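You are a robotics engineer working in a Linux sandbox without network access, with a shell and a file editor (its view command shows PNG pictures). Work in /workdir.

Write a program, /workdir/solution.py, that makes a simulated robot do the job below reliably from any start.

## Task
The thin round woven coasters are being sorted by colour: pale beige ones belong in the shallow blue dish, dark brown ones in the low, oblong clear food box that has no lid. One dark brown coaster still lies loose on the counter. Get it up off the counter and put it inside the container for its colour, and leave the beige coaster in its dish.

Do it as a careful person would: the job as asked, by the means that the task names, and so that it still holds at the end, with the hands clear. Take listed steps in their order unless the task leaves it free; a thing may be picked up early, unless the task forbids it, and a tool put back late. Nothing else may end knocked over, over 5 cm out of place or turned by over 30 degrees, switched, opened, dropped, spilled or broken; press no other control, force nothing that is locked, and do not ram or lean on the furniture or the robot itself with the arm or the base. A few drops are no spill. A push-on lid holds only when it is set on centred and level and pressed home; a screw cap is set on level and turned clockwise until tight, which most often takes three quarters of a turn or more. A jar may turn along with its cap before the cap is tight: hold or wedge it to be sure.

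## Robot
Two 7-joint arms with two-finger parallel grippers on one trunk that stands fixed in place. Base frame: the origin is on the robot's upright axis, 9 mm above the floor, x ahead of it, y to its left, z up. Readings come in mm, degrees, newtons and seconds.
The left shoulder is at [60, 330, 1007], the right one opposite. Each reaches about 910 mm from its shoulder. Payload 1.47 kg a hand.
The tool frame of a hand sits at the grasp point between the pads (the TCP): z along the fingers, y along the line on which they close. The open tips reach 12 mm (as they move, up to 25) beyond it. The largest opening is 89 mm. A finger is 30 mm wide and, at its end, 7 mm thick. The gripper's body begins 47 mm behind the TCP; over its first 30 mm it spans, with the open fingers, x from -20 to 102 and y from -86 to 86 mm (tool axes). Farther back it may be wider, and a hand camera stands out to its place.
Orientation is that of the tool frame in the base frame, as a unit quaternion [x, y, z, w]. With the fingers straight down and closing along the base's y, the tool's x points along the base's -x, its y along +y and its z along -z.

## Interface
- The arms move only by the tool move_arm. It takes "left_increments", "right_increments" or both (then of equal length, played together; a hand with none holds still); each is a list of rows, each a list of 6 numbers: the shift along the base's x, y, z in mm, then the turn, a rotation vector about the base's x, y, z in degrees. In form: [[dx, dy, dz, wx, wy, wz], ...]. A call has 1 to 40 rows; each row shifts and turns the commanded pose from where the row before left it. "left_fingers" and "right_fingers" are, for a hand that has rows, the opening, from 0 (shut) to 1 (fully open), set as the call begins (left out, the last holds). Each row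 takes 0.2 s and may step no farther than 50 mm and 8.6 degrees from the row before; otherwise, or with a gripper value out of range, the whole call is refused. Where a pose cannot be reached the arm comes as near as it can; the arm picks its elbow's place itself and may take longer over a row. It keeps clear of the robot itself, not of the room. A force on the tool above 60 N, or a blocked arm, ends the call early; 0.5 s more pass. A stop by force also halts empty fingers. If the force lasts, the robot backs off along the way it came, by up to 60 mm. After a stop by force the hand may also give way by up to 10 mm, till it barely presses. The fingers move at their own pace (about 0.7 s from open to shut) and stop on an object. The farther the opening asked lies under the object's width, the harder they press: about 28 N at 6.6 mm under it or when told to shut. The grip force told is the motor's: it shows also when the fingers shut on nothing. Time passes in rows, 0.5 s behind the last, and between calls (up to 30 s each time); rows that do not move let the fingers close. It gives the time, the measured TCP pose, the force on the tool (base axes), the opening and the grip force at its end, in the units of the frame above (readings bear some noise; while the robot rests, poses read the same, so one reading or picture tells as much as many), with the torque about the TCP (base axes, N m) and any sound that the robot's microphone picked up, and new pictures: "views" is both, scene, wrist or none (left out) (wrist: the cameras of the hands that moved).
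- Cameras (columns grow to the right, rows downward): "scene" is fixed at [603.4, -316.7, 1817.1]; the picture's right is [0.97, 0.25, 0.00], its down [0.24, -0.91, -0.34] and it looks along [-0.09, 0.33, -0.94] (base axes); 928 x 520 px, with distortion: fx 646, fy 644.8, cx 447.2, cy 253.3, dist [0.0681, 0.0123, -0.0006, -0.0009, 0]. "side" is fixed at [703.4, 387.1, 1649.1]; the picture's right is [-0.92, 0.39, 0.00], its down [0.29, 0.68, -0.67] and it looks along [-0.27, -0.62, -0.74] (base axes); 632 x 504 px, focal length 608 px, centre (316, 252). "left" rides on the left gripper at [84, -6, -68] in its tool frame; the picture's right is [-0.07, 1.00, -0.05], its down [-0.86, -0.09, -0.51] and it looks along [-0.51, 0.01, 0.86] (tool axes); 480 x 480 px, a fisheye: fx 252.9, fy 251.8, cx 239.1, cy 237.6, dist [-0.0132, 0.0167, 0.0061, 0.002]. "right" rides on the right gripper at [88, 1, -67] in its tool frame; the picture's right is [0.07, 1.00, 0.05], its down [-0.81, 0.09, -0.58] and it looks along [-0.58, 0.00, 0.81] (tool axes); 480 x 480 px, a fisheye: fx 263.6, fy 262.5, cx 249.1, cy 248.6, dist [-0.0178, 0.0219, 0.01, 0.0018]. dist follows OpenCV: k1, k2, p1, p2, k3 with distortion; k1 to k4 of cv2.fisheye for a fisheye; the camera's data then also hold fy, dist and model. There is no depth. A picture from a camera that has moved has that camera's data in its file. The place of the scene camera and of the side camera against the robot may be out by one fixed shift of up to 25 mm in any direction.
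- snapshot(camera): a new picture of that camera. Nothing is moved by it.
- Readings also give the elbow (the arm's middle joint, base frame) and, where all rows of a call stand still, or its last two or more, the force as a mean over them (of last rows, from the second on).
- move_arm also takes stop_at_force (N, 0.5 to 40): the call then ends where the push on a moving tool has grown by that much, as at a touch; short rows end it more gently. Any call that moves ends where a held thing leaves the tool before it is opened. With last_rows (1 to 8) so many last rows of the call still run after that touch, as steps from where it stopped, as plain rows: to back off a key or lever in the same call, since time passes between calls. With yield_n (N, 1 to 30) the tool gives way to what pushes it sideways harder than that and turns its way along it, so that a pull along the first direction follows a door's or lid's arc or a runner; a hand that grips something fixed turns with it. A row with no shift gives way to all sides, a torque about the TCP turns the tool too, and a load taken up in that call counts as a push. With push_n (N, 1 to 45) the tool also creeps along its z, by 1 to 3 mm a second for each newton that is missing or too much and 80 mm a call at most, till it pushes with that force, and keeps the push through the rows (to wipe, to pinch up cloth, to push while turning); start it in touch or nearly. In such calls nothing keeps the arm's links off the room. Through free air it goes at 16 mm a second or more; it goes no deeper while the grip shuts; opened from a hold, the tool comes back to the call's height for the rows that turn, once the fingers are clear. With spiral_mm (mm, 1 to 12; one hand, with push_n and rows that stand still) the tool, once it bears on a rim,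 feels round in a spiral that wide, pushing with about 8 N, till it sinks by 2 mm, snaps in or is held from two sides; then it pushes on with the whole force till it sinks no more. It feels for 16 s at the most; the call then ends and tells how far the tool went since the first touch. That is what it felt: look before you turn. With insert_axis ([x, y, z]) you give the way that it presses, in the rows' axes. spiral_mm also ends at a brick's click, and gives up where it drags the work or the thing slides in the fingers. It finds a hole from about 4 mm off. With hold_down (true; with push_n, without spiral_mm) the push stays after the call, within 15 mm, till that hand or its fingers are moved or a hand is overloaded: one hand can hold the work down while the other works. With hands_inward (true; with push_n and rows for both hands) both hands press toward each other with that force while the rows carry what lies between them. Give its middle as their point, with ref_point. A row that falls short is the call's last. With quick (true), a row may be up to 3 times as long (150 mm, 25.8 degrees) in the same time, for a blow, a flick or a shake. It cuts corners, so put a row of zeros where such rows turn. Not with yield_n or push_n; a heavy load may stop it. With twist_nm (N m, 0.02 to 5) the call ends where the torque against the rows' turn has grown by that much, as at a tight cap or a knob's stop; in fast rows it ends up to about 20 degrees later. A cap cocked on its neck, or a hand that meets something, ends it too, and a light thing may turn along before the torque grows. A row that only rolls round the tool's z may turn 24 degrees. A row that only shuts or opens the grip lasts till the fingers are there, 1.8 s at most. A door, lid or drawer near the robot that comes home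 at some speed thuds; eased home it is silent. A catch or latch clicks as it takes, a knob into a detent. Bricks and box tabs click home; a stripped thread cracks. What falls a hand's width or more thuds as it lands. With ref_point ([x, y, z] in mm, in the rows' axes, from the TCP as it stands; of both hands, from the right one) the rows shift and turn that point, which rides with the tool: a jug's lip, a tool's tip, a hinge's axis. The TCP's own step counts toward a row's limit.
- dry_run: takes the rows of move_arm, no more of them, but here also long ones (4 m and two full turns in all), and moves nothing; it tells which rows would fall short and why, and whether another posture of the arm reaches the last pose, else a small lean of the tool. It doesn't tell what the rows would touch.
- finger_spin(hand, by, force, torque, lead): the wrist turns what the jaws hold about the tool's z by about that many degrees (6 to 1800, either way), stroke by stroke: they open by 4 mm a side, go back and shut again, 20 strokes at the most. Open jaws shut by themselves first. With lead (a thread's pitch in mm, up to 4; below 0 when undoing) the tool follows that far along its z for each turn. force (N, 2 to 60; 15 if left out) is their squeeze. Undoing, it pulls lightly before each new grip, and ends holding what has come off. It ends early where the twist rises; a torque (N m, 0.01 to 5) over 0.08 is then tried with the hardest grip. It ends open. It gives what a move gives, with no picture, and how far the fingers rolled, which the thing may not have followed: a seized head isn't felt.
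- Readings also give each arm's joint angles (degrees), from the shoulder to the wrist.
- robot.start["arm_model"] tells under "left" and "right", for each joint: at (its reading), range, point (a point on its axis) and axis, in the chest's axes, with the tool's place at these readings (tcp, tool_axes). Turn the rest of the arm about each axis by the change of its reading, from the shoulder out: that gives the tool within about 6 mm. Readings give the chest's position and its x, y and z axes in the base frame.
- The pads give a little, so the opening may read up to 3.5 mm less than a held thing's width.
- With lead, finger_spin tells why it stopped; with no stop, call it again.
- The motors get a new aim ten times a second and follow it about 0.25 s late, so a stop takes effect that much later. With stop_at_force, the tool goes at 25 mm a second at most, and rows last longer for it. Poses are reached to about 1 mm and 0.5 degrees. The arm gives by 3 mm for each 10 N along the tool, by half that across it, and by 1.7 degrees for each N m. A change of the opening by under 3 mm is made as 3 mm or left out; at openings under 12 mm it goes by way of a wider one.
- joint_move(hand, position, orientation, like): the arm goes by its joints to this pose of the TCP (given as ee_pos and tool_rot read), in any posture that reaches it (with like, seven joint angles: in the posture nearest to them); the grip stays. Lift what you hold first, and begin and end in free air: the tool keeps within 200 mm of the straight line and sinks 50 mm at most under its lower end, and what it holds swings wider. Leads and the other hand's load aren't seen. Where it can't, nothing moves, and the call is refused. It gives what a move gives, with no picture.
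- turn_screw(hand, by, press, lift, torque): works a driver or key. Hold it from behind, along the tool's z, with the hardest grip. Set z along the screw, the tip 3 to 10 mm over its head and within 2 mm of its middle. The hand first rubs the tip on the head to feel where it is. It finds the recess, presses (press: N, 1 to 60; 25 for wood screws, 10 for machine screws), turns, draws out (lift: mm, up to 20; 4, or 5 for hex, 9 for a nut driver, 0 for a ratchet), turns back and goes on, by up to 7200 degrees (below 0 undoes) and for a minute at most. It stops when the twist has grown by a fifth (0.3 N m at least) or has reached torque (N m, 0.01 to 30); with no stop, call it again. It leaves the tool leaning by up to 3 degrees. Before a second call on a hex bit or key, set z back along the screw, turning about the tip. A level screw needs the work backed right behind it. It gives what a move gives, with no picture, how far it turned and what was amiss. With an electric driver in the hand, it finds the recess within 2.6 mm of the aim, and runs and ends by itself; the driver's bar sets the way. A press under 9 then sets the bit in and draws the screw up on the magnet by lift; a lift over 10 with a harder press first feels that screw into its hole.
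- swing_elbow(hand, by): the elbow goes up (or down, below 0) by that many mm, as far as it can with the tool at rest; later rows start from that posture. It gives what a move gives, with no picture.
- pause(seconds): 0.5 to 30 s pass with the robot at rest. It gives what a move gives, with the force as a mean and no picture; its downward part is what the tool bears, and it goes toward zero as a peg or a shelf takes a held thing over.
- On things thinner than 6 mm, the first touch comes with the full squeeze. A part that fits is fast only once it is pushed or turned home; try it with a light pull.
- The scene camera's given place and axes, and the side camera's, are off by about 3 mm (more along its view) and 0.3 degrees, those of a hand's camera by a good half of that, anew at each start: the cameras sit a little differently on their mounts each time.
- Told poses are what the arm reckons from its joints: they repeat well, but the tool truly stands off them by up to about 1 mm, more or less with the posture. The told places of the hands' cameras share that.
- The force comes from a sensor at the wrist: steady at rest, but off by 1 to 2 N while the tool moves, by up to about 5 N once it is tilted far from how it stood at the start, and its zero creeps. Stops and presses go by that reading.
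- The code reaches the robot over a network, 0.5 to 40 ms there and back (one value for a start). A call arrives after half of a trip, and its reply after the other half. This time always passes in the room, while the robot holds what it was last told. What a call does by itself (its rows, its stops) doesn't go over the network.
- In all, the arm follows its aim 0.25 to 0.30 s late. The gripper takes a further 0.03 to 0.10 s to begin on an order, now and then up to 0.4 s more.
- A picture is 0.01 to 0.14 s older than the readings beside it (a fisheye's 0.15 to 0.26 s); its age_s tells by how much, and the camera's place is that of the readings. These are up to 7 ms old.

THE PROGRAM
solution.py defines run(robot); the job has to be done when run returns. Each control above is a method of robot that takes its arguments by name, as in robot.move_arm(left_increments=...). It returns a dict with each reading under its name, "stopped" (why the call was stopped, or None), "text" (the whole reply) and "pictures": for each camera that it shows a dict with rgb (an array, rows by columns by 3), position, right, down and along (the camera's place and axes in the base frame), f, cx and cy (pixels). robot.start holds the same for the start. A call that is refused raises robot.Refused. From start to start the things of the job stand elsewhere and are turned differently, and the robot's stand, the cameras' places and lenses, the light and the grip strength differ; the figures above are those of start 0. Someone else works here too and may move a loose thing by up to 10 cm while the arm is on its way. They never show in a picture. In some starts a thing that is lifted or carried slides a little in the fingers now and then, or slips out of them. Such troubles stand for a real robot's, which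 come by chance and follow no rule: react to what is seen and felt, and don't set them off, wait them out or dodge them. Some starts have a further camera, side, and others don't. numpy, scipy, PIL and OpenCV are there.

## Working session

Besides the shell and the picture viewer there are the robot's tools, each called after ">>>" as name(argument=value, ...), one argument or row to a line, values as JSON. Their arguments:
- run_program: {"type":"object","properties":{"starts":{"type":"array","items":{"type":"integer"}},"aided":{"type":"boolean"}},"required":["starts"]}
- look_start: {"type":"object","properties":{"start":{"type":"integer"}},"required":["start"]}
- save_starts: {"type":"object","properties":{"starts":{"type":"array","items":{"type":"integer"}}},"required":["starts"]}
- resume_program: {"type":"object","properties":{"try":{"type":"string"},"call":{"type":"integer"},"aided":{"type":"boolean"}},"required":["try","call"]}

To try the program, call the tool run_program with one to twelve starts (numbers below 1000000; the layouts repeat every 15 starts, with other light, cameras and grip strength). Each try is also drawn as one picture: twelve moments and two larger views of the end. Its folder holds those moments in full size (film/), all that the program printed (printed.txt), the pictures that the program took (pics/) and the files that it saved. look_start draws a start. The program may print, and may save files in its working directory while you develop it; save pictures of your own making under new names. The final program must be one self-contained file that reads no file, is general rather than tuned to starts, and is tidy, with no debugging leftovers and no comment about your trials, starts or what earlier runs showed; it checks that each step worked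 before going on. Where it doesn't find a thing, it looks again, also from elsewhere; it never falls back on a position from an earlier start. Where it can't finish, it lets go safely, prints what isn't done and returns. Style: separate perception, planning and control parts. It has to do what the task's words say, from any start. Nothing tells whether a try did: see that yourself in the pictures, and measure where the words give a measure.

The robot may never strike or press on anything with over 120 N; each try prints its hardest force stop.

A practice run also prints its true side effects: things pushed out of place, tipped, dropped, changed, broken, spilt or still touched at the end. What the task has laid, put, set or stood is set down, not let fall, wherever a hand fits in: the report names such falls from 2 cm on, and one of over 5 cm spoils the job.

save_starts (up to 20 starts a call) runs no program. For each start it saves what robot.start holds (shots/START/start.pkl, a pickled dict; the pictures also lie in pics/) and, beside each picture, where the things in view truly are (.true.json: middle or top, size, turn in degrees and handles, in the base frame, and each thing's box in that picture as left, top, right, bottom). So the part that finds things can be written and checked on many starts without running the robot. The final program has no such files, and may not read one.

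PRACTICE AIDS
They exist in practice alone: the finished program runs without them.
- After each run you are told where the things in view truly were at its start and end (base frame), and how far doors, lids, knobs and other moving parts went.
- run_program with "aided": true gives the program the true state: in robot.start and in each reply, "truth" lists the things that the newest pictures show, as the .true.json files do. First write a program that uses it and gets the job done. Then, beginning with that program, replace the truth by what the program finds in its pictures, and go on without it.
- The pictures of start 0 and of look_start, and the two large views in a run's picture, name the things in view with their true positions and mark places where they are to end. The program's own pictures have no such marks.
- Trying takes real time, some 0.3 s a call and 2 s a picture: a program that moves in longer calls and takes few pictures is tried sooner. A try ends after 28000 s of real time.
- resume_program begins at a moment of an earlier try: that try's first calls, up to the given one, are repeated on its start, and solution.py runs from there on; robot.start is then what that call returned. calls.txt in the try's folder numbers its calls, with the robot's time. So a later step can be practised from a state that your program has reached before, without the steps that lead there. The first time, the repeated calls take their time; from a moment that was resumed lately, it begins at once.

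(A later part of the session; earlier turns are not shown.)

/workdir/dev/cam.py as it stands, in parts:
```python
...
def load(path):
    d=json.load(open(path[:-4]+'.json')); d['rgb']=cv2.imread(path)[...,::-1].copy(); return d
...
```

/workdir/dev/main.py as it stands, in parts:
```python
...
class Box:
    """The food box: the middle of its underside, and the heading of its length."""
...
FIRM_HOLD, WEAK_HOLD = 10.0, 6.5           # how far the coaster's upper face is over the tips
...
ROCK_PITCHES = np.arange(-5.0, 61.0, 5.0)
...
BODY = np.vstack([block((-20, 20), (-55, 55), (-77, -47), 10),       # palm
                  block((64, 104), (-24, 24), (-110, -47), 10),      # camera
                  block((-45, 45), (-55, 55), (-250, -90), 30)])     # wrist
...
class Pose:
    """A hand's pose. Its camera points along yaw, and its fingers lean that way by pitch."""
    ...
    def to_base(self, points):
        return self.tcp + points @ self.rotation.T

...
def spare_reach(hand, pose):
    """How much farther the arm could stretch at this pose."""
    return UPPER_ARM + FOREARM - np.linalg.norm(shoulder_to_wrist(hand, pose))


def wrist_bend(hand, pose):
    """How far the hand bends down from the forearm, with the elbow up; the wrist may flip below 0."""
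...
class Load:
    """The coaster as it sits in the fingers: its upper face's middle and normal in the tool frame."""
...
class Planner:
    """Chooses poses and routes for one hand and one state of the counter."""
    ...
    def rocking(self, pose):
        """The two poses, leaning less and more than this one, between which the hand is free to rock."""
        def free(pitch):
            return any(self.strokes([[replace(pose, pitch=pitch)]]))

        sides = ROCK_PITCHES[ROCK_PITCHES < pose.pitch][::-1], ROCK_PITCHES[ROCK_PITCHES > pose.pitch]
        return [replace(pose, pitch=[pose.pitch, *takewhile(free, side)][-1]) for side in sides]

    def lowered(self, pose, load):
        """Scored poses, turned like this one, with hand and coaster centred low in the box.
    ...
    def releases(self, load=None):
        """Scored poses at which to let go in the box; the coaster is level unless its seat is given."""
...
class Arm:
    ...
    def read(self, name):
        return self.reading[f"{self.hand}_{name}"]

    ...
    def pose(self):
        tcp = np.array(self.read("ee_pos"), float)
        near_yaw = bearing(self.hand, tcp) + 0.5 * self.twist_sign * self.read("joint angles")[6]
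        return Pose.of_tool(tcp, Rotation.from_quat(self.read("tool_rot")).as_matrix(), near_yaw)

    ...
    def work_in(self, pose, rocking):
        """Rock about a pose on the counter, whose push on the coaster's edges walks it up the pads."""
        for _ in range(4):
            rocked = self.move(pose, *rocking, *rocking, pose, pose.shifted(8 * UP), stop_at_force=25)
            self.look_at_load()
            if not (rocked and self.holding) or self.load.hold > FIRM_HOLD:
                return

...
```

```bash
cd /workdir && sed -n 860,1300p dev/main.py; cat dev/hook.py; cat dev/build.sh; cat dev/rel.py; cat dev/sum.py; cat dev/grips.sh
```

```text
        self.camera_correction -= error @ self.pose.rotation

    def look_at_load(self):
        """See how the coaster sits in the fingers, where it can slide and tilt; gives the view."""
        view, pose = self.look(), self.pose
        jaw_line = pose.rotation[:, 1]
        tilts = Rotation.from_rotvec(np.outer((0, 5, -5, 11, -11, 18, -18, 26, -26), jaw_line), degrees=True)
        normals = tilts.apply(pose.rotation @ self.load.normal)
        seen = track_coaster(view, pose.to_base(self.load.face), normals)
        if seen:
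            error = pose.to_tool(seen[0])[1] * jaw_line    # the jaws hold it truly centred
            self.correct_camera(view, error)
            self.load = Load(pose.to_tool(seen[0] - error), seen[1] @ pose.rotation)
        return view


class Job:
    """What is known of the counter, and the steps of the job."""
    ROUNDS, LOWERINGS = 12, 4

    def __init__(self, robot):
        self.robot = robot
        self.arms = {hand: Arm(robot, hand) for hand in SHOULDERS}
        self.cameras = [*self.arms, "scene"] + ["side"] * ("side" in robot.start["pictures"])
        self.arm = None                    # the arm that is out over the counter
        self.coaster = self.box = self.clutter = self.counter = None
        self.box_from_afar = {}            # by camera: the box as it showed in the overview
        self.counter_felt = False
        self.narrow = 0.0
        self.taken_at = None               # the pose at which the coaster was last pinched
        self.set_down = False              # whether it was then held all the way down into the box
        self.least_x = np.inf              # the nearest to the robot that coaster or box have lain
        self.misses = ()

    # Planning and moving about

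    def planner_for(self, hand, front=OPEN_FINGERS):
        return Planner(hand, self.box, self.clutter, self.counter, self.narrow, self.least_x,
                       self.misses, front)

    @property
    def planner(self):
        return self.planner_for(self.arm.hand, self.arm.front)

    def choose(self, method, *more):
        """The best plan that a planner's method makes for either hand, whose arm is taken into use."""
        choice = best((score + 6 * (arm is self.arm), (hand, plan)) for hand, arm in self.arms.items()
                      for score, plan in method(self.planner_for(hand), self.coaster, *more))
        if choice is None:
            return None
        self.use(choice[0])
        return choice[1]

    def choose_push(self):
        ways = push_ways([self.planner_for(hand) for hand in self.arms], self.coaster)
        return next(filter(None, (self.choose(Planner.pushes, way) for way in ways)), None)

    def rise(self):
        high = self.planner.above(self.arm.pose)
        if self.arm.pose.seat[2] < high.seat[2] - 8:
            self.arm.move(high, step=18)
        return self.arm.pose.seat[2] >= high.seat[2] - 8

    def follow_route(self, goal):
        return self.rise() and self.arm.move(*self.planner.route(self.arm.pose, goal))

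    def travel(self, goal):
        """Rise to travelling height and go to the goal; tells if the hand got there."""
        if self.follow_route(goal):
            return True
        if not (self.arm.wrist_flipped and self.follow_route(rest_pose(self.arm.hand))):
            return False
        self.arm.unwind()
        return self.follow_route(goal)

    def withdraw(self):
        if self.arm:
            self.follow_route(rest_pose(self.arm.hand))
        self.arm = None

    def use(self, hand):
        if self.arm is not self.arms[hand]:
            self.withdraw()
            self.arm = self.arms[hand]

    # Looking

    def look(self, camera):
        if camera in self.arms:
            return self.arms[camera].look()
        return View(self.robot.snapshot(camera=camera)["pictures"][camera])

    def overviews(self, swing):
        """Views of the whole counter from all cameras, with both hands drawn back."""
        self.withdraw()
        for hand, arm in self.arms.items():
            arm.move(rest_pose(hand, swing))
        return [self.look(camera) for camera in self.cameras]

    def survey(self, swing):
        """Find both things from afar, measure them from close by and map what stands round them."""
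        views = self.overviews(swing)
        heights = self.counter + np.array([8.0, 45.0]) if self.counter_felt else WORK_HEIGHTS
        self.coaster = find_coaster(views, heights, WORK_AREA)
        if not self.counter_felt:
            if self.coaster is None:
                return False
            self.counter = self.coaster[2] - COASTER_THICK
        sightings = [find_box(view, self.counter, WORK_AREA) for view in views]
        self.box = agreed_box(sightings)
        if self.box is None:
            return False
        self.clutter = Clutter(views[:3], self.box, self.coaster)
        places = np.array([self.box.centre, self.box.centre if self.coaster is None else self.coaster])
        self.use(min(SHOULDERS, key=lambda hand: apart(places, SHOULDERS[hand]).max()))
        over_box, over_coaster = (self.look_over(place) for place in places)
        self.spot_coaster(over_coaster, places[1])
        if self.coaster is None:
            return False
        self.measure_box(over_box)
        if self.box is None:
            return False
        agreeing = [box if box and apart(box.centre, self.box.centre) < 45 else None for _, box in sightings]
        self.box_from_afar = {camera: box for camera, box in zip(self.cameras, agreeing) if box}
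        if in_scene := agreeing[2]:
            views[2].origin += self.box.centre - in_scene.centre
        self.clutter = Clutter(views[:3], self.box, places[1])
        return True

    def look_over(self, point):
        self.travel(self.planner.lookout(point))
        return self.arm.look()

    def spot_coaster(self, view, near):
        self.coaster = find_coaster([view], self.counter + np.array([8.0, 35.0]), area_around(near, 220))
        if self.coaster is None:
            return
        self.narrow = narrow_heading(view, self.coaster)
        self.least_x = min(self.least_x, self.coaster[0])
        if not self.counter_felt:
            self.counter = self.coaster[2] - COASTER_THICK

    def measure_box(self, view):
        _, self.box = find_box(view, self.counter, area_around(self.box.centre, 130), self.box, slack=8.0)
        if self.box:
            self.note_box(self.box)

    def box_unmoved(self):
        """Whether a camera that has stood still since the overview sees the box where it did then."""
        return any(track_box(self.look(camera), box, walls=2)
                   for camera, box in self.box_from_afar.items() if camera != self.arm.hand)

    def note_box(self, box):
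        """Keep this place for the box, at the counter's height as it is now known."""
        self.box = replace(box, centre=np.r_[box.centre[:2], self.counter])
        self.least_x = min(self.least_x, box.centre[0])

    # Handling

    def approach(self, grasp):
        """Hover over the grasp and look; gives it fitted to what is seen, or None if that differs much."""
        planned = self.coaster
        if not self.travel(self.planner.above(grasp)):
            self.misses += (grasp,)
            return None
        self.spot_coaster(self.arm.look(), planned)
        if self.coaster is None or apart(self.coaster, planned) > 8:
            return None
        refined = best((score, other) for score, other in self.planner.transfers(self.coaster)
                       if other.angle_to(grasp) < 13)
        return refined or grasp.shifted((self.coaster - planned) * LEVEL)

    def pick(self, grasp):
        """Slide the fingertips over the coaster and pinch it; tells if it is held."""
        arm = self.arm
        if not arm.touch_down(grasp):
            return False
        view, touch = arm.look(), arm.pose
        face, _ = track_coaster(view, self.coaster, [UP]) or (None, None)
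        if face is None or apart(face, self.coaster) > 7 or abs(face[2] - COASTER_THICK - touch.seat[2]) > 10:
            return False
        self.counter, self.counter_felt = touch.seat[2], True
        self.note_box(self.box)
        arm.correct_camera(view, (face[2] - COASTER_THICK - self.counter) * UP)
        astride = replace(grasp, seat=face - GRIP_DEPTH * heading(grasp.yaw)).at_height(self.counter - SKIM)
        skimming = astride.at_height(self.counter + SKIM)
        if arm.move(touch.shifted(SKIM * UP)) and arm.move(skimming, step=4):
            arm.move(astride)
        arm.set_fingers(PINCH)
        if arm.holding:
            arm.load, self.taken_at = Load.taken_at(grasp), astride
            arm.move(skimming)
            arm.work_in(skimming, self.planner.rocking(skimming))
        return arm.holding

    def carry(self, goal):
        return self.travel(goal) and self.arm.holding

    def bring_to_box(self):
        """Carry the coaster up to the box; gives the release that suits how it is held, or None."""
        planner, start = self.planner, self.arm.pose
        release = best((score - 0.05 * abs(pose.yaw - start.yaw), pose)
                       for score, pose in planner.releases(self.arm.load))
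        return release if release and self.carry(planner.beside_box(start, release)) else None

    def enter(self, release):
        """Take the coaster into the box's mouth; tells if it got there.

        Only the fingertips hold it, and it would fall worst over the rim, so that is crossed in one go.
        """
        return self.arm.move(*self.planner.way_in(release), step=45) and self.arm.holding

    def lower(self, release):
        """Line the release up with the box and ease down to it; tells if the coaster got to the floor."""
        arm = self.arm
        self.note_box(track_box(arm.look_at_load(), self.box) or self.box)
        release = best(self.planner.lowered(release, arm.load))
        if release is None:
            return False
        arm.move(arm.pose.shifted((release.seat - arm.pose.seat) * LEVEL), release, stop_at_force=4)
        return arm.pose.seat[2] < release.seat[2] + 8

    def place(self):
        """Bring the coaster down into the box by sight; tells if it is there.

        It isn't taken over the rim if it has slid to the ends of the fingers on the way.
        """
        arm = self.arm
        least_hold = min(WEAK_HOLD, arm.load.hold - 2) if len(self.misses) < 6 else -np.inf
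        for attempt in range(self.LOWERINGS):
            release = self.box and self.bring_to_box()
            if release is None:
                return False
            arm.look_at_load()
            if arm.load.hold < least_hold:
                return False
            if (attempt or self.box_unmoved()) and self.enter(release) and self.lower(release):
                return True
            if not (arm.holding and self.carry(self.planner.lookout(self.box.centre, arm.pose.yaw))):
                return False
            self.measure_box(arm.look_at_load())
        return False

    def put_back(self):
        """Set the coaster down where it was taken, if it is still held, and open the hand."""
        arm = self.arm
        if not arm.holding:
            arm.set_fingers(OPEN)
            return
        if self.travel(self.planner.above(self.taken_at)):
            arm.move(self.taken_at.shifted(2 * UP), stop_at_force=3)
        else:
            arm.move(arm.pose.at_height(self.counter + 3), stop_at_force=3)
        arm.let_go()

    def transfer(self, grasp):
        """Take the coaster to the box, then see where it lies."""
        grasp = self.approach(grasp)
        if grasp is None:
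            return
        self.set_down = self.pick(grasp) and self.place()
        if self.set_down:
            self.arm.let_go()
            near = self.box.centre
            view = self.look_over(near)
            self.measure_box(view)
        else:
            self.misses += (grasp,)
            self.put_back()
            near = self.arm.pose.seat
            view = self.look_over(near)
        self.spot_coaster(view, near)

    def push(self, start, end):
        """Push the coaster along the counter with the shut fingertips, then see where it lies."""
        arm, way = self.arm, end.seat - start.seat
        arm.set_fingers(SHUT)
        if self.travel(self.planner.above(start)) and arm.touch_down(start):
            arm.move(arm.pose.shifted(1.2 * UP))
            arm.move(arm.pose.shifted(way), step=5, stop_at_force=6)
            arm.move(arm.pose.shifted(-0.1 * way))
        self.misses += (start,)
        near = self.coaster + PUSH_LENGTH * way / np.linalg.norm(way)
        self.travel(self.planner_for(arm.hand).lookout(near))
        arm.set_fingers(OPEN)
        self.spot_coaster(arm.look(), near)

    # The job

    def locate(self):
        if not any(map(self.survey, (0.0, 20.0, -20.0))):
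            raise GiveUp("one of the two can't be found")

    def done(self):
        """Whether the coaster is seen in the box; looks for whichever of the two has been lost."""
        if self.coaster is None or self.box is None:
            self.locate()
        return self.box.holds(self.coaster)

    def advance(self):
        """Take the coaster to the box, or else push it to where that can be done."""
        if self.coaster[2] > self.counter + COASTER_THICK + 20:
            raise GiveUp("it lies on top of something, where the fingers can't take it")
        if grasp := self.choose(Planner.transfers):
            self.transfer(grasp)
        elif stroke := self.choose_push():
            self.push(*stroke)
        else:
            raise GiveUp("neither hand has room to get at it")

    def carry_out(self):
        for attempt in range(self.ROUNDS):
            if self.done():
                return
            if attempt % 4 == 3:           # what stands round about may have been moved as well
                self.locate()
            self.advance()
        if not self.done():
            raise GiveUp("every attempt has failed")


def run(robot):
    job = Job(robot)
    try:
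        job.carry_out()
        print("The dark coaster has been set down in the food box." if job.set_down else
              "Not done properly: the dark coaster lies in the food box, but it slipped and fell in.")
    except (GiveUp, robot.Refused) as reason:
        print(f"Not done: the dark coaster is not seen in the food box: {reason}.")
        if job.arm:
            with suppress(GiveUp, robot.Refused):
                job.put_back()
    job.withdraw()


# ---- development hook (not part of the final program)
import json as _json, time as _time, pickle as _pickle
np.set_printoptions(precision=1, suppress=True)
_log = []
_file = open('trace.txt', 'w')
def _out(*a): print(*a, file=_file, flush=True)
_state = {"truth": None, "t": 0}
def _fmt(x):
    if isinstance(x, Box): return f"Box{np.round(x.centre,1)} {x.yaw:.1f}"
    if isinstance(x, Pose): return f"Pose{np.round(x.seat,1)} y{x.yaw:.0f} p{x.pitch:.0f} r{x.roll:.0f}"
    if isinstance(x, (tuple, list)): return "(" + ", ".join(_fmt(y) for y in x) + ")"
    if isinstance(x, np.ndarray): return str(np.round(x, 2).tolist()) if x.size < 6 else "arr"
    if isinstance(x, (float, np.floating)): return f"{x:.2f}"
    if isinstance(x, View): return "view"
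    if callable(x): return x.__name__
    return str(x)
_depth = [0]
def _trace(owner, name, args=False, nested=False):
    f = owner[name] if isinstance(owner, dict) else getattr(owner, name)
    def g(*a, **k):
        t = _time.process_time()
        _depth[0] += 0 if nested else 1
        r = f(*a, **k)
        _depth[0] -= 0 if nested else 1
        if _depth[0] == 0:
            _out(f"{_state['t']:6.1f} {name}", _fmt(a[1:]) + str(k or '') if args else "", "->", _fmt(r), f"[{_time.process_time()-t:.2f}s]")
        return r
    if isinstance(owner, dict): owner[name] = g
    else: setattr(owner, name, g)
for _n in ("find_coaster", "find_box", "agreed_box", "track_coaster", "track_box"): _trace(globals(), _n)
for _n in ("pick", "place", "survey", "push", "put_back", "approach", "choose", "box_unmoved"): _trace(Job, _n, nested=True)
_lal = Arm.look_at_load
def _lal2(s):
    v = _lal(s); _out("       load", _fmt(s.load.face), "tilt", round(float(np.degrees(np.arctan2(s.load.normal[0], -s.load.normal[2]))), 1), "hold", _fmt(s.load.hold), "w", s.read("width"), "camera", _fmt(s.camera_correction)); return v
Arm.look_at_load = _lal2
_use = Job.use
def _use2(s, hand):
    _out("       hand", hand); return _use(s, hand)
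Job.use = _use2
_trace(Arm, "let_go", nested=True)
_trace(Arm, "move", args=True, nested=True)
class _Spy:
    def __init__(s, robot):
        s.robot = robot; s.start = dict(robot.start); s.Refused = robot.Refused; s.n = 0; s.last = s.start
        if "arm_model" not in s.start:
            s.start["arm_model"] = {'left': {'axis': [[0.0, 0.0, -1.0], [0.6104, 0.7921, 0.0], [0.1332, -0.1026, -0.9858], [0.7038, 0.7101, 0.0211], [-0.657, 0.6619, -0.3609], [0.7097, 0.7045, -0.0001], [0.0004, -0.0003, 1.0]], 'tool_axes': [[-1.0, -0.0019, 0.0004], [-0.0018, 1.0, 0.0003], [-0.0004, 0.0003, -1.0]]}, 'right': {'axis': [[0.0, 0.0, 1.0], [-0.934, 0.3572, 0.0], [-0.177, -0.4628, 0.8686], [-0.71, 0.6712, 0.2129], [0.6813, 0.5784, 0.4486], [-0.6469, 0.7626, -0.0008], [-0.0003, -0.0013, -1.0]], 'tool_axes': [[-1.0, 0.002, 0.0003], [0.002, 1.0, -0.0013], [-0.0003, -0.0013, -1.0]]}}
            s.start["pictures"] = {"scene": None}
    def note(s, r):
        s.n += 1; _state["t"] = r.get("time", _state["t"])
        if r.get("stopped"): _out("       STOP", r["stopped"][:110], [(r[a + "_ee_pos"], r[a + "_ft_force"], r[a + "_ft_torque"]) for a in ("left", "right") if a + " hand" in r["stopped"]])
        if "out of reach" in r.get("text", ""): _out("       REACH", r["text"][:300])
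        if r.get("pictures"):
            t = r.get("truth") or []
            if isinstance(t, dict): t = t.get("things", [])
            for x in t:
                if x["name"] == "foodbox": _out("       true box", x["top"], x["yaw"])
                if x["name"] == "woven coaster" and x["centre"][1] < 330: _out("       true coaster", x["centre"], "tilt", x["tilt"])
            _log.append({k: v for k, v in r.items() if k != "text"})
        return r
    def move_arm(s, **k):
        r = s.last = s.note(s.robot.move_arm(**k))
        for h in ("left", "right"):
            if h + "_fingers" in k: _out("       fingers", k[h + "_fingers"], r[h + "_width"], r[h + "_finger_force"])
        return r
    def joint_move(s, **k):
        r = s.note(s.robot.joint_move(**k)); _out('       UNWIND', r[k['hand'] + '_joint angles']); return r
    def snapshot(s, **k):
        r = s.robot.snapshot(**k); s.note({**s.last, "stopped": None, **r}); return r
_run = run
def run(robot):
    try: _run(_Spy(robot))
    finally: _pickle.dump(_log, open("log.pkl", "wb"))
cat dev/main.py dev/hook.py > solution.py
import sys,glob,re,ast,numpy as np
sys.path.insert(0,'dev'); from main import *
def P(t):
    m=re.findall(r'Pose\[([^]]*)\] y(-?\d+) p(-?\d+) r(-?\d+)',t)[-1]
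    return Pose(np.array(m[0].split(),float),*map(float,m[1:]))
rows=[]
for a in sys.argv[1:]:
  for d in glob.glob(f'runs/{a}_start*'):
    n=int(d.split('start')[1]); L=open(d+'/trace.txt').read().split('\n')
    ks=[k for k,l in enumerate(L) if 'place  -> True' in l]
    if not ks: continue
    k=ks[-1]; rel=P(L[k-1]); stop='STOP' in L[k-2]
    last=lambda key:[l for l in L[:k] if key in l][-1]
    ld=last('  load '); face=np.array(ast.literal_eval(ld[ld.index('['):ld.index(']')+1])); tilt=float(ld.split('tilt ')[1].split()[0])
    g=P(last("'step': 4}")); counter=g.seat[2]-1
    up=P([l for l in L[k:] if ' move ' in l][0])
    short=up.seat[2]-9-rel.seat[2]
    rows.append((n%15,d[5:],f"grasp p{g.pitch:.0f} load {tilt:.0f} release p{rel.pitch:.0f} r{rel.roll:.0f} turn {rel.yaw-g.yaw:.0f} fall {rel.to_base(face)[2]+short-counter-10:.1f} short {short:.1f}",'STOP' if stop else ''))
for r in sorted(rows): print(*r)
import sys,glob,re,ast,numpy as np
DISH=[(811,209),(699,495),(765,415),(627,397),(744,366),(708,385),(656,488),(740,392),(776,407),(866,268),(835,333),(792,370),(776,410),(666,450),(834,271)]
for d in sorted((x for a in sys.argv[1:] for x in glob.glob(f'runs/{a}_start*')),key=lambda x:(x[:8],int(x.split('start')[1]))):
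    L=open(d+'/trace.txt').read().split('\n'); n=int(d.split('start')[1].split('_')[0])
    C=[];B=[];ev=[]
    for l in L:
        if 'true coaster' in l:
            c=ast.literal_eval(l[l.index('['):l.index(']')+1])
            if np.hypot(c[0]-DISH[n%15][0],c[1]-DISH[n%15][1])>25: C.append(c)
        if 'true box' in l: B.append(ast.literal_eval(l[l.index('['):l.index(']')+1]))
        if re.search(r' (pick|place|survey) ',l): w=l.split(); ev.append(w[1]+('' if 'True' in l else '!'))
        if re.search(r' (push|put_back) ',l): ev.append(l.split()[1])
        if ' approach ' in l and 'None' in l: ev.append('approach!')
        if 'STOP' in l and 'as much as was asked' not in l: ev.append('STOP:'+l.split(':',1)[-1][:40])
        if ' track_box ' in l and 'None' in l: ev.append('track!')
        if ' box_unmoved ' in l and 'False' in l: ev.append('UNSURE')
        if 'REACH' in l: ev.append('REACH')
        if 'UNWIND' in l: ev.append('UNWIND')
        if 'fingers 0.88 8' in l and ev and ev[-1] in('place','place!','STUCK'): ev.append('STUCK')
        if ' let_go ' in l: ev.append('free')
    mv=''
    if C:
        low=[c for c in C if abs(c[2]-C[0][2])<2]; p=low[0]
        for c in low:
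            if np.hypot(c[0]-p[0],c[1]-p[1])>12: mv+=f' coaster{p[:2]}->{c[:2]}'; p=c
        db=np.subtract(B[-1],B[0])[:2]
        if np.hypot(*db)>0.5: mv+=f' BOX{db}'
        mv+=f' end{np.subtract(C[-1],B[-1])}'
    hands=[l.split()[1] for l in L if l.startswith('       hand')]
    print(d[5:],f'L{n%15}',''.join(h[0] for k,h in enumerate(hands) if k==0 or h!=hands[k-1]),' '.join(ev),mv,'|',open(d+'/printed.txt').read().strip()[-45:] if 'has been set down' not in open(d+'/printed.txt').read() else '')
for a in "$@"; do for d in runs/${a}_*; do n=${d##*start}; grep -E "'step': 4\}|  load |left the tool|force': 25|'step': 18|'step': 45" $d/trace.txt | sed -E "s/.*'step': 18.*/^/; s/.*'step': 45.*/>/; s/^[^P]*Pose[^p]* p-?[0-9]+ [^p]* p(-?[0-9]+) [^p]* p(-?[0-9]+) .*force': 25. -> (.).*/(\1..\2\3)/; s/.* (p-?[0-9]+) r.*/| \1/; s/.*load .* tilt ([^.]*).* hold ([^ ]*). w.*/\2@\1/; s/.*left the tool.*/SLIP/" | tr '\n' ' ' | sed "s#^#L$((n%15)) ${d#runs/} #"; echo; done; done | sort -V
```

```bash
cd /workdir && python3 - <<'E'
s=open('dev/main.py').read()
s=s.replace('''"""The two poses, leaning less and more than this one, between which the hand is free to rock."""''','''"""The two poses, leaning more and less than this one, between which the hand is free to rock."""''')
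s=s.replace('''sides = ROCK_PITCHES[ROCK_PITCHES < pose.pitch][::-1], ROCK_PITCHES[ROCK_PITCHES > pose.pitch]''','''sides = ROCK_PITCHES[ROCK_PITCHES > pose.pitch], ROCK_PITCHES[ROCK_PITCHES < pose.pitch][::-1]''')
s=s.replace('''        for _ in range(4):
            rocked =''','''        for enough in (FIRM_HOLD,) * 3 + (WEAK_HOLD,) * 4:
            rocked =''')
s=s.replace('self.load.hold > FIRM_HOLD:','self.load.hold > enough:')
open('dev/main.py','w').write(s)
E
sh dev/build.sh; python3 dev/rel.py 046 047
```

```text
0 046_start210 grasp p30 load 40 release p25 r-0 turn -8 fall 15.4 short 0.0 
0 047_start120 grasp p30 load 40 release p20 r-0 turn -10 fall 15.6 short -0.5 
1 046_start211 grasp p5 load 21 release p5 r0 turn -88 fall 13.4 short 0.2 
2 046_start212 grasp p35 load 40 release p20 r4 turn -68 fall 15.4 short -0.9 
2 047_start122 grasp p35 load 40 release p20 r4 turn -66 fall 15.9 short -0.4 
2 047_start152 grasp p35 load 51 release p25 r0 turn -46 fall 21.2 short 1.0 
3 046_start213 grasp p0 load 10 release p10 r-0 turn 32 fall 17.0 short 0.3 
3 047_start138 grasp p10 load 15 release p10 r-0 turn 8 fall 13.8 short -0.1 
3 047_start153 grasp p10 load 31 release p10 r-0 turn 54 fall 16.6 short -0.1 
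4 046_start214 grasp p35 load 45 release p25 r-0 turn 63 fall 15.2 short -0.8 
5 046_start215 grasp p15 load 25 release p5 r4 turn -80 fall 16.5 short 0.2 
5 047_start125 grasp p5 load 21 release p10 r4 turn -40 fall 15.8 short -0.2 
5 047_start155 grasp p15 load 25 release p10 r4 turn -59 fall 14.7 short 0.4 
6 046_start216 grasp p10 load 15 release p10 r-4 turn -10 fall 15.3 short 0.3 
7 046_start217 grasp p5 load 10 release p5 r-0 turn -59 fall 8.3 short -1.1 
8 046_start218 grasp p30 load 35 release p20 r-0 turn 3 fall 13.0 short -0.9 
8 047_start158 grasp p40 load 40 release p25 r-0 turn 0 fall 15.6 short 0.1 
11 047_start146 grasp p30 load 25 release p30 r4 turn -61 fall 19.8 short -0.2 
12 046_start207 grasp p5 load 20 release p5 r0 turn -51 fall 13.4 short -0.5 
12 047_start102 grasp p5 load 21 release p5 r0 turn -47 fall 15.1 short 0.4 
13 046_start208 grasp p20 load 26 release p10 r0 turn -42 fall 16.9 short 0.8 
14 046_start209 grasp p35 load 40 release p20 r4 turn -78 fall 16.8 short 0.5 
14 047_start134 grasp p25 load 30 release p15 r4 turn -99 fall 15.7 short 0.0 
14 047_start164 grasp p15 load 26 release p10 r4 turn -77 fall 15.0 short 0.0 
```

>>> run_program(
  starts=[219,220,221,222,223,224,225,226,227,228,229,230],
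  aided=true,
)

```text
start 219: the program ran to its end; ended at 98 s after 48 calls; force stops 0; side effects: none; picture: runs/048_start219/film.png
truly, at the start (base frame, mm): woven coaster middle [779.0, 96.0, 932.0], turned -124.0 degrees; foodbox top [641.0, -143.0, 933.0], turned -150.0 degrees; clothes brush middle [335.0, 928.0, 994.0], turned -11.0 degrees; food box middle [641.0, -143.0, 962.0], turned -150.0 degrees
truly, at the end (base frame, mm): woven coaster middle [639.0, -142.0, 936.0], turned -116.0 degrees; foodbox top [641.0, -143.0, 933.0], turned -150.0 degrees; food box middle [641.0, -143.0, 962.0], turned -150.0 degrees
The dark coaster has been set down in the food box.

start 220: the program ran to its end; ended at 85 s after 48 calls; force stops 0; side effects: none; picture: runs/048_start220/film.png
truly, at the start (base frame, mm): woven coaster middle [811.0, 138.0, 922.0], turned -75.0 degrees; foodbox top [692.0, -116.0, 923.0], turned 76.0 degrees; food box middle [692.0, -116.0, 951.0], turned 76.0 degrees
truly, at the end (base frame, mm): woven coaster middle [691.0, -117.0, 926.0], turned -70.0 degrees; foodbox top [692.0, -116.0, 923.0], turned 76.0 degrees; food box middle [692.0, -116.0, 951.0], turned 76.0 degrees
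truly, parts that move: igniter button slides from 0 (shut) to 4 (open) mm: -0 at the start, -0 to -0 on the way, -0 at the end
The dark coaster has been set down in the food box.

start 221: the program ran to its end; ended at 98 s after 47 calls; force stops 0; side effects: none; picture: runs/048_start221/film.png
truly, at the start (base frame, mm): woven coaster middle [679.0, 104.0, 931.0], turned -176.0 degrees; foodbox top [711.0, -35.0, 932.0], turned -180.0 degrees
truly, at the end (base frame, mm): woven coaster middle [718.0, -35.0, 935.0], turned -169.0 degrees; foodbox top [711.0, -35.0, 932.0], turned -180.0 degrees
The dark coaster has been set down in the food box.

start 222: the program ran to its end; ended at 100 s after 54 calls; force stops 0; side effects: none; picture: runs/048_start222/film.png
truly, at the start (base frame, mm): woven coaster middle [625.0, 212.0, 932.0], turned -180.0 degrees; foodbox top [624.0, -13.0, 933.0], turned -150.0 degrees; food box middle [624.0, -13.0, 961.0], turned -150.0 degrees
truly, at the end (base frame, mm): woven coaster middle [623.0, -10.0, 936.0], turned 177.0 degrees; foodbox top [624.0, -13.0, 933.0], turned -150.0 degrees; back left burner knob middle [541.0, -511.0, 837.0], turned to 0.0 degrees (shut 0.0, open 180.0)
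truly, parts that move: back left burner knob turns from 0 (shut) to 180 (open) degrees: 0 at the start, 0 to 0 on the way, 0 at the end
The dark coaster has been set down in the food box.

start 223: the program ran to its end; ended at 79 s after 43 calls; force stops 0; side effects: none; picture: runs/048_start223/film.png
truly, at the start (base frame, mm): woven coaster middle [604.0, 152.0, 926.0], turned -122.0 degrees; foodbox top [623.0, -4.0, 927.0], turned 5.0 degrees; food box middle [623.0, -4.0, 955.0], turned 5.0 degrees
truly, at the end (base frame, mm): woven coaster middle [624.0, 0.0, 930.0], turned -164.0 degrees; foodbox top [623.0, -4.0, 927.0], turned 5.0 degrees; woven coaster middle [666.0, 450.0, 936.0], turned -86.0 degrees; shallow dish middle [666.0, 450.0, 937.0], turned -86.0 degrees
The dark coaster has been set down in the food box.

start 224: the program ran to its end; ended at 76 s after 42 calls; force stops 0; side effects: none; picture: runs/048_start224/film.png
truly, at the start (base frame, mm): woven coaster middle [641.0, 94.0, 931.0], turned 95.0 degrees; foodbox top [729.0, -178.0, 932.0], turned 30.0 degrees
truly, at the end (base frame, mm): woven coaster middle [723.0, -178.0, 935.0], turned -3.0 degrees; foodbox top [729.0, -178.0, 932.0], turned 30.0 degrees; food box middle [729.0, -178.0, 961.0], turned 30.0 degrees
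The dark coaster has been set down in the food box.

start 225: the program ran to its end; ended at 78 s after 47 calls; force stops 0; side effects: none; picture: runs/048_start225/film.png
truly, at the start (base frame, mm): woven coaster middle [762.0, -27.0, 914.0], turned -79.0 degrees; foodbox top [571.0, -172.0, 915.0], turned 126.0 degrees; food box middle [571.0, -172.0, 944.0], turned 126.0 degrees
truly, at the end (base frame, mm): woven coaster middle [569.0, -172.0, 918.0], turned -88.0 degrees; foodbox top [571.0, -172.0, 915.0], turned 126.0 degrees; food box middle [571.0, -172.0, 944.0], turned 126.0 degrees
The dark coaster has been set down in the food box.

start 226: the program ran to its end; ended at 98 s after 54 calls; force stops 0; side effects: none; picture: runs/048_start226/film.png
truly, at the start (base frame, mm): woven coaster middle [600.0, 250.0, 932.0], turned 128.0 degrees; foodbox top [668.0, 96.0, 933.0], turned -173.0 degrees; food box middle [668.0, 96.0, 961.0], turned -173.0 degrees
truly, at the end (base frame, mm): woven coaster middle [665.0, 98.0, 936.0], turned 131.0 degrees; foodbox top [668.0, 96.0, 933.0], turned -173.0 degrees; woven coaster middle [699.0, 495.0, 942.0], turned -85.0 degrees; shallow dish middle [699.0, 495.0, 944.0], turned -85.0 degrees; back left burner knob middle [544.0, -475.0, 837.0], turned to 0.0 degrees (shut 0.0, open 180.0); food box middle [668.0, 96.0, 961.0], turned -173.0 degrees
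truly, parts that move: back left burner knob turns from 0 (shut) to 180 (open) degrees: 0 at the start, 0 to 0 on the way, 0 at the end
The dark coaster has been set down in the food box.

start 227: the program ran to its end; ended at 127 s after 69 calls; force stops 0; side effects: none; picture: runs/048_start227/film.png
truly, at the start (base frame, mm): woven coaster middle [682.0, 147.0, 928.0], turned 30.0 degrees; foodbox top [762.0, -87.0, 929.0], turned -116.0 degrees
truly, at the end (base frame, mm): woven coaster middle [761.0, -87.0, 932.0], turned -15.0 degrees; foodbox top [762.0, -87.0, 929.0], turned -116.0 degrees
The dark coaster has been set down in the food box.

start 228: the program ran to its end; ended at 99 s after 54 calls; force stops 0; side effects: none; picture: runs/048_start228/film.png
truly, at the start (base frame, mm): woven coaster middle [597.0, 258.0, 918.0], turned -171.0 degrees; foodbox top [648.0, -18.0, 919.0], turned -106.0 degrees
truly, at the end (base frame, mm): woven coaster middle [647.0, -18.0, 922.0], turned -162.0 degrees; foodbox top [648.0, -18.0, 919.0], turned -106.0 degrees; woven coaster middle [627.0, 397.0, 928.0], turned -88.0 degrees; shallow dish middle [627.0, 397.0, 930.0], turned -88.0 degrees; back left burner knob middle [471.0, -502.0, 823.0], turned to 0.0 degrees (shut 0.0, open 180.0)
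truly, parts that move: back left burner knob turns from 0 (shut) to 180 (open) degrees: 0 at the start, 0 to 0 on the way, 0 at the end
The dark coaster has been set down in the food box.

start 229: the program ran to its end; ended at 135 s after 73 calls; force stops 0; side effects: none; picture: runs/048_start229/film.png
truly, at the start (base frame, mm): woven coaster middle [680.0, 101.0, 932.0], turned 69.0 degrees; foodbox top [750.0, -74.0, 933.0], turned -37.0 degrees
truly, at the end (base frame, mm): woven coaster middle [749.0, -75.0, 936.0], turned 109.0 degrees; foodbox top [750.0, -74.0, 933.0], turned -37.0 degrees; woven coaster middle [744.0, 366.0, 942.0], turned -89.0 degrees; shallow dish middle [744.0, 366.0, 944.0], turned -89.0 degrees
The dark coaster has been set down in the food box.

start 230: the program ran to its end; ended at 105 s after 55 calls; force stops 0; side effects: none; picture: runs/048_start230/film.png
truly, at the start (base frame, mm): woven coaster middle [607.0, 144.0, 925.0], turned -92.0 degrees; foodbox top [596.0, -119.0, 926.0], turned -4.0 degrees; food box middle [596.0, -119.0, 955.0], turned -4.0 degrees
truly, at the end (base frame, mm): woven coaster middle [602.0, -118.0, 929.0], turned -149.0 degrees; foodbox top [596.0, -119.0, 926.0], turned -4.0 degrees; food box middle [596.0, -119.0, 955.0], turned -4.0 degrees; woven coaster middle [708.0, 385.0, 936.0], turned -90.0 degrees; shallow dish middle [708.0, 385.0, 937.0], turned -90.0 degrees
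truly, parts that move: igniter button slides from 0 (shut) to 4 (open) mm: -0 at the start, -0 to -0 on the way, -0 at the end
The dark coaster has been set down in the food box.
```

```bash
cd /workdir && python3 dev/sum.py 048; sh dev/grips.sh 048; python3 dev/rel.py 048
```

```text
048_start219 L9 l survey pick place free  end[-2.  1.  3.] | 
048_start220 L10 l survey pick place free  end[-1. -1.  3.] | 
048_start221 L11 rl survey pick place free  end[7. 0. 3.] | 
048_start222 L12 l survey pick! put_back pick place free  coaster[625.0, 212.0]->[707.0, 168.0] end[-1.  3.  3.] | 
048_start223 L13 l survey pick place free  end[1. 4. 3.] | 
048_start224 L14 r survey pick track! place free  end[-6.  0.  3.] | 
048_start225 L0 r survey pick track! place free  end[-2.  0.  3.] | 
048_start226 L1 l survey pick! put_back pick place free  coaster[600.0, 250.0]->[651.0, 238.0] end[-3.  2.  3.] | 
048_start227 L2 r survey pick STOP: the held thing left the tool; the comma place! put_back pick track! place free  end[-1.  0.  3.] | 
048_start228 L3 l survey pick! put_back pick place free  coaster[597.0, 258.0]->[605.0, 166.0] end[-1.  0.  3.] | 
048_start229 L4 rlr survey pick! put_back push pick track! place free  coaster[680.0, 101.0]->[764.0, 63.0] coaster[764.0, 63.0]->[711.0, 111.0] end[-1. -1.  3.] | 
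048_start230 L5 l survey pick! put_back pick place free  coaster[607.0, 144.0]->[573.0, 59.0] end[6. 1. 3.] | 
L0 048_start225 | p30 (50..20T) 5.2@30 (50..20T) 7.1@25 (50..20T) 6.7@30 (50..20T) 8.2@30 ^ 8.7@30 > 8.1@30 ^ 
L1 048_start226 ^ | p25 (60..10T) 7.9@20 (60..10T) 7.4@20 (60..10T) 10.6@20 ^ 10.7@20 > 10.5@20 ^ 
L2 048_start227 | p35 (50..25T) 5.8@35 (50..25T) 7.9@30 (50..25T) 9.2@30 (50..25T) 8.1@35 SLIP ^ | p35 (50..25T) 5.8@35 (50..25T) 7.2@35 (50..25T) 8.2@35 (50..25T) 8.2@35 ^ 8.0@35 > 8.6@35 ^ 
L3 048_start228 ^ | p25 (35..-5T) 7.3@20 (35..-5T) 9.8@15 (35..-5T) 9.3@15 (35..-5T) 10.9@10 ^ 10.7@10 > 10.7@10 ^ 
L4 048_start229 ^ ^ | p35 (50..30T) 6.4@35 (50..30T) 6.0@40 (50..30T) 6.6@40 (50..30T) 6.3@40 (50..30T) 6.7@40 ^ 6.4@40 > 6.4@40 ^ 
L5 048_start230 ^ | p15 (40..-5T) 6.8@10 (40..-5T) 9.1@5 (40..-5T) 9.5@10 (40..-5T) 13.6@10 ^ 13.1@10 > 13.2@10 ^ 
L9 048_start219 | p35 (60..25T) 5.4@35 (60..25T) 6.9@35 (60..25T) 8.4@35 (60..25T) 4.9@35 (60..25T) 5.9@35 (60..25T) 6.7@35 ^ 6.3@35 > 6.0@35 ^ 
L10 048_start220 | p35 (50..25T) 5.3@35 (50..25T) 5.9@35 (50..25T) 7.0@35 (50..25T) 7.8@35 ^ 8.8@30 > 7.8@35 ^ 
L11 048_start221 | p35 (60..10T) 5.7@30 (60..10T) 7.0@25 (60..10T) 7.4@25 (60..10T) 8.3@25 ^ 8.0@25 > 7.7@25 ^ 
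L12 048_start222 ^ | p20 (55..0T) 6.8@15 (55..0T) 8.1@15 (55..0T) 11.4@15 ^ 11.4@15 > 11.7@15 ^ 
L13 048_start223 | p20 (40..5T) 6.9@15 (40..5T) 8.1@15 (40..5T) 10.6@15 ^ 11.2@15 > 10.8@15 ^ 
L14 048_start224 | p25 (45..10T) 7.9@20 (45..10T) 7.6@20 (45..10T) 10.4@20 ^ 10.6@20 > 11.3@20 ^ 
0 048_start225 grasp p30 load 30 release p15 r-0 turn -8 fall 12.3 short -0.1 
1 048_start226 grasp p25 load 20 release p5 r0 turn 3 fall 13.2 short -0.7 
2 048_start227 grasp p35 load 35 release p20 r0 turn -45 fall 15.0 short 1.1 
3 048_start228 grasp p25 load 10 release p5 r-0 turn 10 fall 14.0 short -0.2 
4 048_start229 grasp p35 load 40 release p25 r-0 turn 41 fall 14.5 short 0.6 
5 048_start230 grasp p15 load 10 release p10 r4 turn -56 fall 19.1 short -0.3 
9 048_start219 grasp p35 load 35 release p20 r0 turn 6 fall 11.8 short -0.6 
10 048_start220 grasp p35 load 35 release p25 r-0 turn 5 fall 14.9 short -1.3 
11 048_start221 grasp p35 load 25 release p30 r4 turn 8 fall 20.3 short 0.0 
12 048_start222 grasp p20 load 15 release p5 r0 turn -4 fall 14.3 short -0.4 
13 048_start223 grasp p20 load 15 release p0 r0 turn -42 fall 12.7 short 0.3 
14 048_start224 grasp p25 load 20 release p5 r0 turn -99 fall 12.9 short -1.1 
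```

```bash
cd /workdir && cat > dev/falltest.py <<'E'
import sys,glob,re,ast,numpy as np
sys.path.insert(0,'dev'); from main import *
import main
class NoC:
    def distance(s,k,p): return np.full(len(p),500.)
def P(t):
    m=re.findall(r'Pose\[([^]]*)\] y(-?\d+) p(-?\d+) r(-?\d+)',t)[-1]
    return Pose(np.array(m[0].split(),float),*map(float,m[1:]))
for d in sys.argv[1:]:
    L=open('runs/'+d+'/trace.txt').read().split('\n')
    k=[k for k,l in enumerate(L) if 'place  -> True' in l][-1]
    rel=P(L[k-1])
    last=lambda key:[l for l in L[:k] if key in l][-1]
    ld=last('  load '); face=np.array(ast.literal_eval(ld[ld.index('['):ld.index(']')+1])); tilt=float(ld.split('tilt ')[1].split()[0])
    g=P(last("'step': 4}")); counter=g.seat[2]-1
    b=last('true box'); c=ast.literal_eval(b[b.index('['):b.index(']')+1]); yaw=float(b.split(']')[1])
    box=Box(np.array([c[0],c[1],counter]),yaw); hand=last('  hand ').split()[1]
    load=Load(face,np.array([np.sin(np.radians(tilt)),0,-np.cos(np.radians(tilt))]))
    pl=Planner(hand,box,NoC(),counter,0,0,(),load.front)
    print(d,hand,face,tilt,'chosen',rel.pitch,rel.roll)
    for s,p in sorted(pl.releases(load),key=lambda x:-x[0])[:8]:
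        out=[]
        for sc,q in pl.lowered(p,load):
            ev=q.to_base(np.vstack([load.front,BODY]))
            out.append((round(box.distance(ev,hollow=True).min(),1),round(q.to_base(face)[2]-counter-10,1)))
        print(f'  {s:.1f} y{p.yaw:.0f} p{p.pitch} r{p.roll} reach {spare_reach(hand,p):.0f} bend {wrist_bend(hand,p):.0f}',[tuple(map(float,o)) for o in out[:5]])
E
python3 dev/falltest.py 048_start221 048_start230 047_start146 047_start152
```

```text
048_start221 left [-8.5   0.    6.47] 25.0 chosen 30.0 4.0
  32.4 y-90 p30.0 r4.0 reach 16 bend 65 [(4.2, 17.4), (4.8, 18.9), (6.1, 20.4), (6.9, 21.9), (6.9, 23.4)]
  30.5 y-90 p25.0 r8.0 reach 17 bend 63 [(3.3, 16.1), (4.2, 17.6), (4.6, 19.1), (5.3, 20.6), (6.1, 22.1)]
  30.3 y-90 p35.0 r0.0 reach 16 bend 66 [(4.0, 19.2), (5.0, 20.7), (6.1, 22.2), (7.1, 23.7), (7.2, 25.2)]
  29.9 y-90 p35.0 r4.0 reach 23 bend 60 [(3.4, 19.8), (4.8, 21.3), (6.0, 22.8), (7.2, 24.3), (7.2, 25.8)]
  28.6 y-90 p30.0 r8.0 reach 25 bend 58 [(3.7, 19.4), (4.5, 20.9), (5.0, 22.4), (5.7, 23.9), (6.5, 25.4)]
  27.9 y-90 p40.0 r0.0 reach 24 bend 61 [(3.2, 21.4), (4.3, 22.9), (5.4, 24.4), (6.5, 25.9), (7.6, 27.4)]
  26.8 y-90 p40.0 r4.0 reach 29 bend 56 [(3.3, 23.3), (4.7, 24.8), (6.1, 26.3), (7.1, 27.8), (7.8, 29.3)]
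  25.2 y-90 p35.0 r8.0 reach 31 bend 54 [(3.5, 22.8), (4.4, 24.3), (5.0, 25.8), (5.9, 27.3), (6.3, 28.8)]
048_start230 left [-5.58  0.    0.24] 10.0 chosen 10.0 4.0
  36.5 y-94 p10.0 r4.0 reach 29 bend 69 [(3.5, 14.9), (4.6, 16.4), (5.8, 17.9), (6.8, 19.4), (7.0, 20.9)]
  36.3 y-94 p10.0 r0.0 reach 20 bend 75 [(3.9, 14.3), (4.8, 15.8), (5.8, 17.3), (6.7, 18.8), (7.0, 20.3)]
  36.0 y-94 p5.0 r4.0 reach 16 bend 76 [(3.2, 12.7), (4.0, 14.2), (5.2, 15.7), (5.6, 17.2), (6.9, 18.7)]
  35.6 y-94 p15.0 r0.0 reach 33 bend 69 [(3.1, 14.9), (4.3, 16.4), (5.1, 17.9), (6.1, 19.4), (6.9, 20.9)]
  35.5 y-94 p15.0 r4.0 reach 41 bend 63 [(3.7, 17.0), (4.9, 18.5), (6.0, 20.0), (6.9, 21.5), (6.9, 23.0)]
  35.4 y86 p0.0 r-4.0 reach 10 bend 81 [(3.3, 11.9), (4.1, 13.4), (5.4, 14.9), (6.3, 16.4), (7.2, 17.9)]
  34.4 y-94 p20.0 r0.0 reach 45 bend 63 [(3.1, 16.9), (4.2, 18.4), (5.1, 19.9), (6.1, 21.4), (7.0, 22.9)]
  33.4 y-94 p5.0 r8.0 reach 26 bend 70 [(3.9, 16.2), (4.4, 17.7), (4.9, 19.2), (6.1, 20.7), (6.7, 22.2)]
047_start146 left [-6.68 -0.    8.06] 25.0 chosen 30.0 4.0
  33.0 y-90 p30.0 r4.0 reach 16 bend 64 [(4.2, 16.9), (4.8, 18.4), (6.1, 19.9), (6.9, 21.4), (6.9, 22.9)]
  31.4 y-90 p25.0 r8.0 reach 18 bend 62 [(3.3, 15.5), (4.2, 17.0), (4.6, 18.5), (5.3, 20.0), (6.1, 21.5)]
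  31.0 y-90 p35.0 r0.0 reach 17 bend 66 [(3.1, 17.7), (4.2, 19.2), (5.2, 20.7), (6.3, 22.2), (7.2, 23.7)]
  30.2 y-90 p35.0 r4.0 reach 23 bend 60 [(3.6, 19.8), (4.8, 21.3), (6.0, 22.8), (7.2, 24.3), (7.2, 25.8)]
  29.2 y-90 p30.0 r8.0 reach 25 bend 58 [(3.7, 19.0), (4.5, 20.5), (5.0, 22.0), (5.7, 23.5), (6.5, 25.0)]
  27.7 y-90 p40.0 r0.0 reach 25 bend 61 [(4.1, 22.9), (5.3, 24.4), (6.4, 25.9), (7.6, 27.4), (7.8, 28.9)]
  25.2 y-90 p40.0 r4.0 reach 29 bend 56 [(3.0, 23.3), (4.2, 24.8), (5.4, 26.3), (6.1, 27.8), (6.9, 29.3)]
  25.1 y-90 p15.0 r14.0 reach 18 bend 62 [(3.4, 21.5), (4.2, 23.0), (4.8, 24.5), (5.6, 26.0), (6.4, 27.5)]
047_start152 right [-6.6   0.   13.41] 51.0 chosen 25.0 0.0
  41.3 y-26 p30.0 r4.0 reach 47 bend 49 [(7.3, 17.0), (8.4, 18.5), (8.9, 20.0), (8.9, 21.5), (8.9, 23.0)]
  41.1 y-26 p30.0 r0.0 reach 41 bend 53 [(7.7, 16.7), (8.8, 18.2), (8.9, 19.7), (8.9, 21.2), (8.9, 22.7)]
  39.2 y-26 p35.0 r0.0 reach 54 bend 46 [(4.0, 14.7), (5.1, 16.2), (6.1, 17.7), (7.2, 19.2), (7.9, 20.7)]
  38.2 y-26 p35.0 r4.0 reach 59 bend 42 [(4.1, 16.5), (5.3, 18.0), (6.6, 19.5), (7.9, 21.0), (7.9, 22.5)]
  36.8 y-26 p30.0 r8.0 reach 54 bend 44 [(5.2, 17.7), (5.9, 19.2), (6.8, 20.7), (7.4, 22.2), (8.1, 23.7)]
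  36.3 y-26 p25.0 r8.0 reach 42 bend 51 [(8.2, 20.8), (8.8, 22.3), (9.3, 23.8), (9.7, 25.3), (10.1, 26.8)]
  36.1 y-26 p25.0 r4.0 reach 34 bend 56 [(10.2, 20.3), (10.2, 21.8), (10.2, 23.3), (10.2, 24.8), (10.2, 26.3)]
  35.5 y-26 p25.0 r0.0 reach 25 bend 62 [(10.2, 20.1), (10.2, 21.6), (10.2, 23.1), (10.2, 24.6), (10.2, 26.1)]
```

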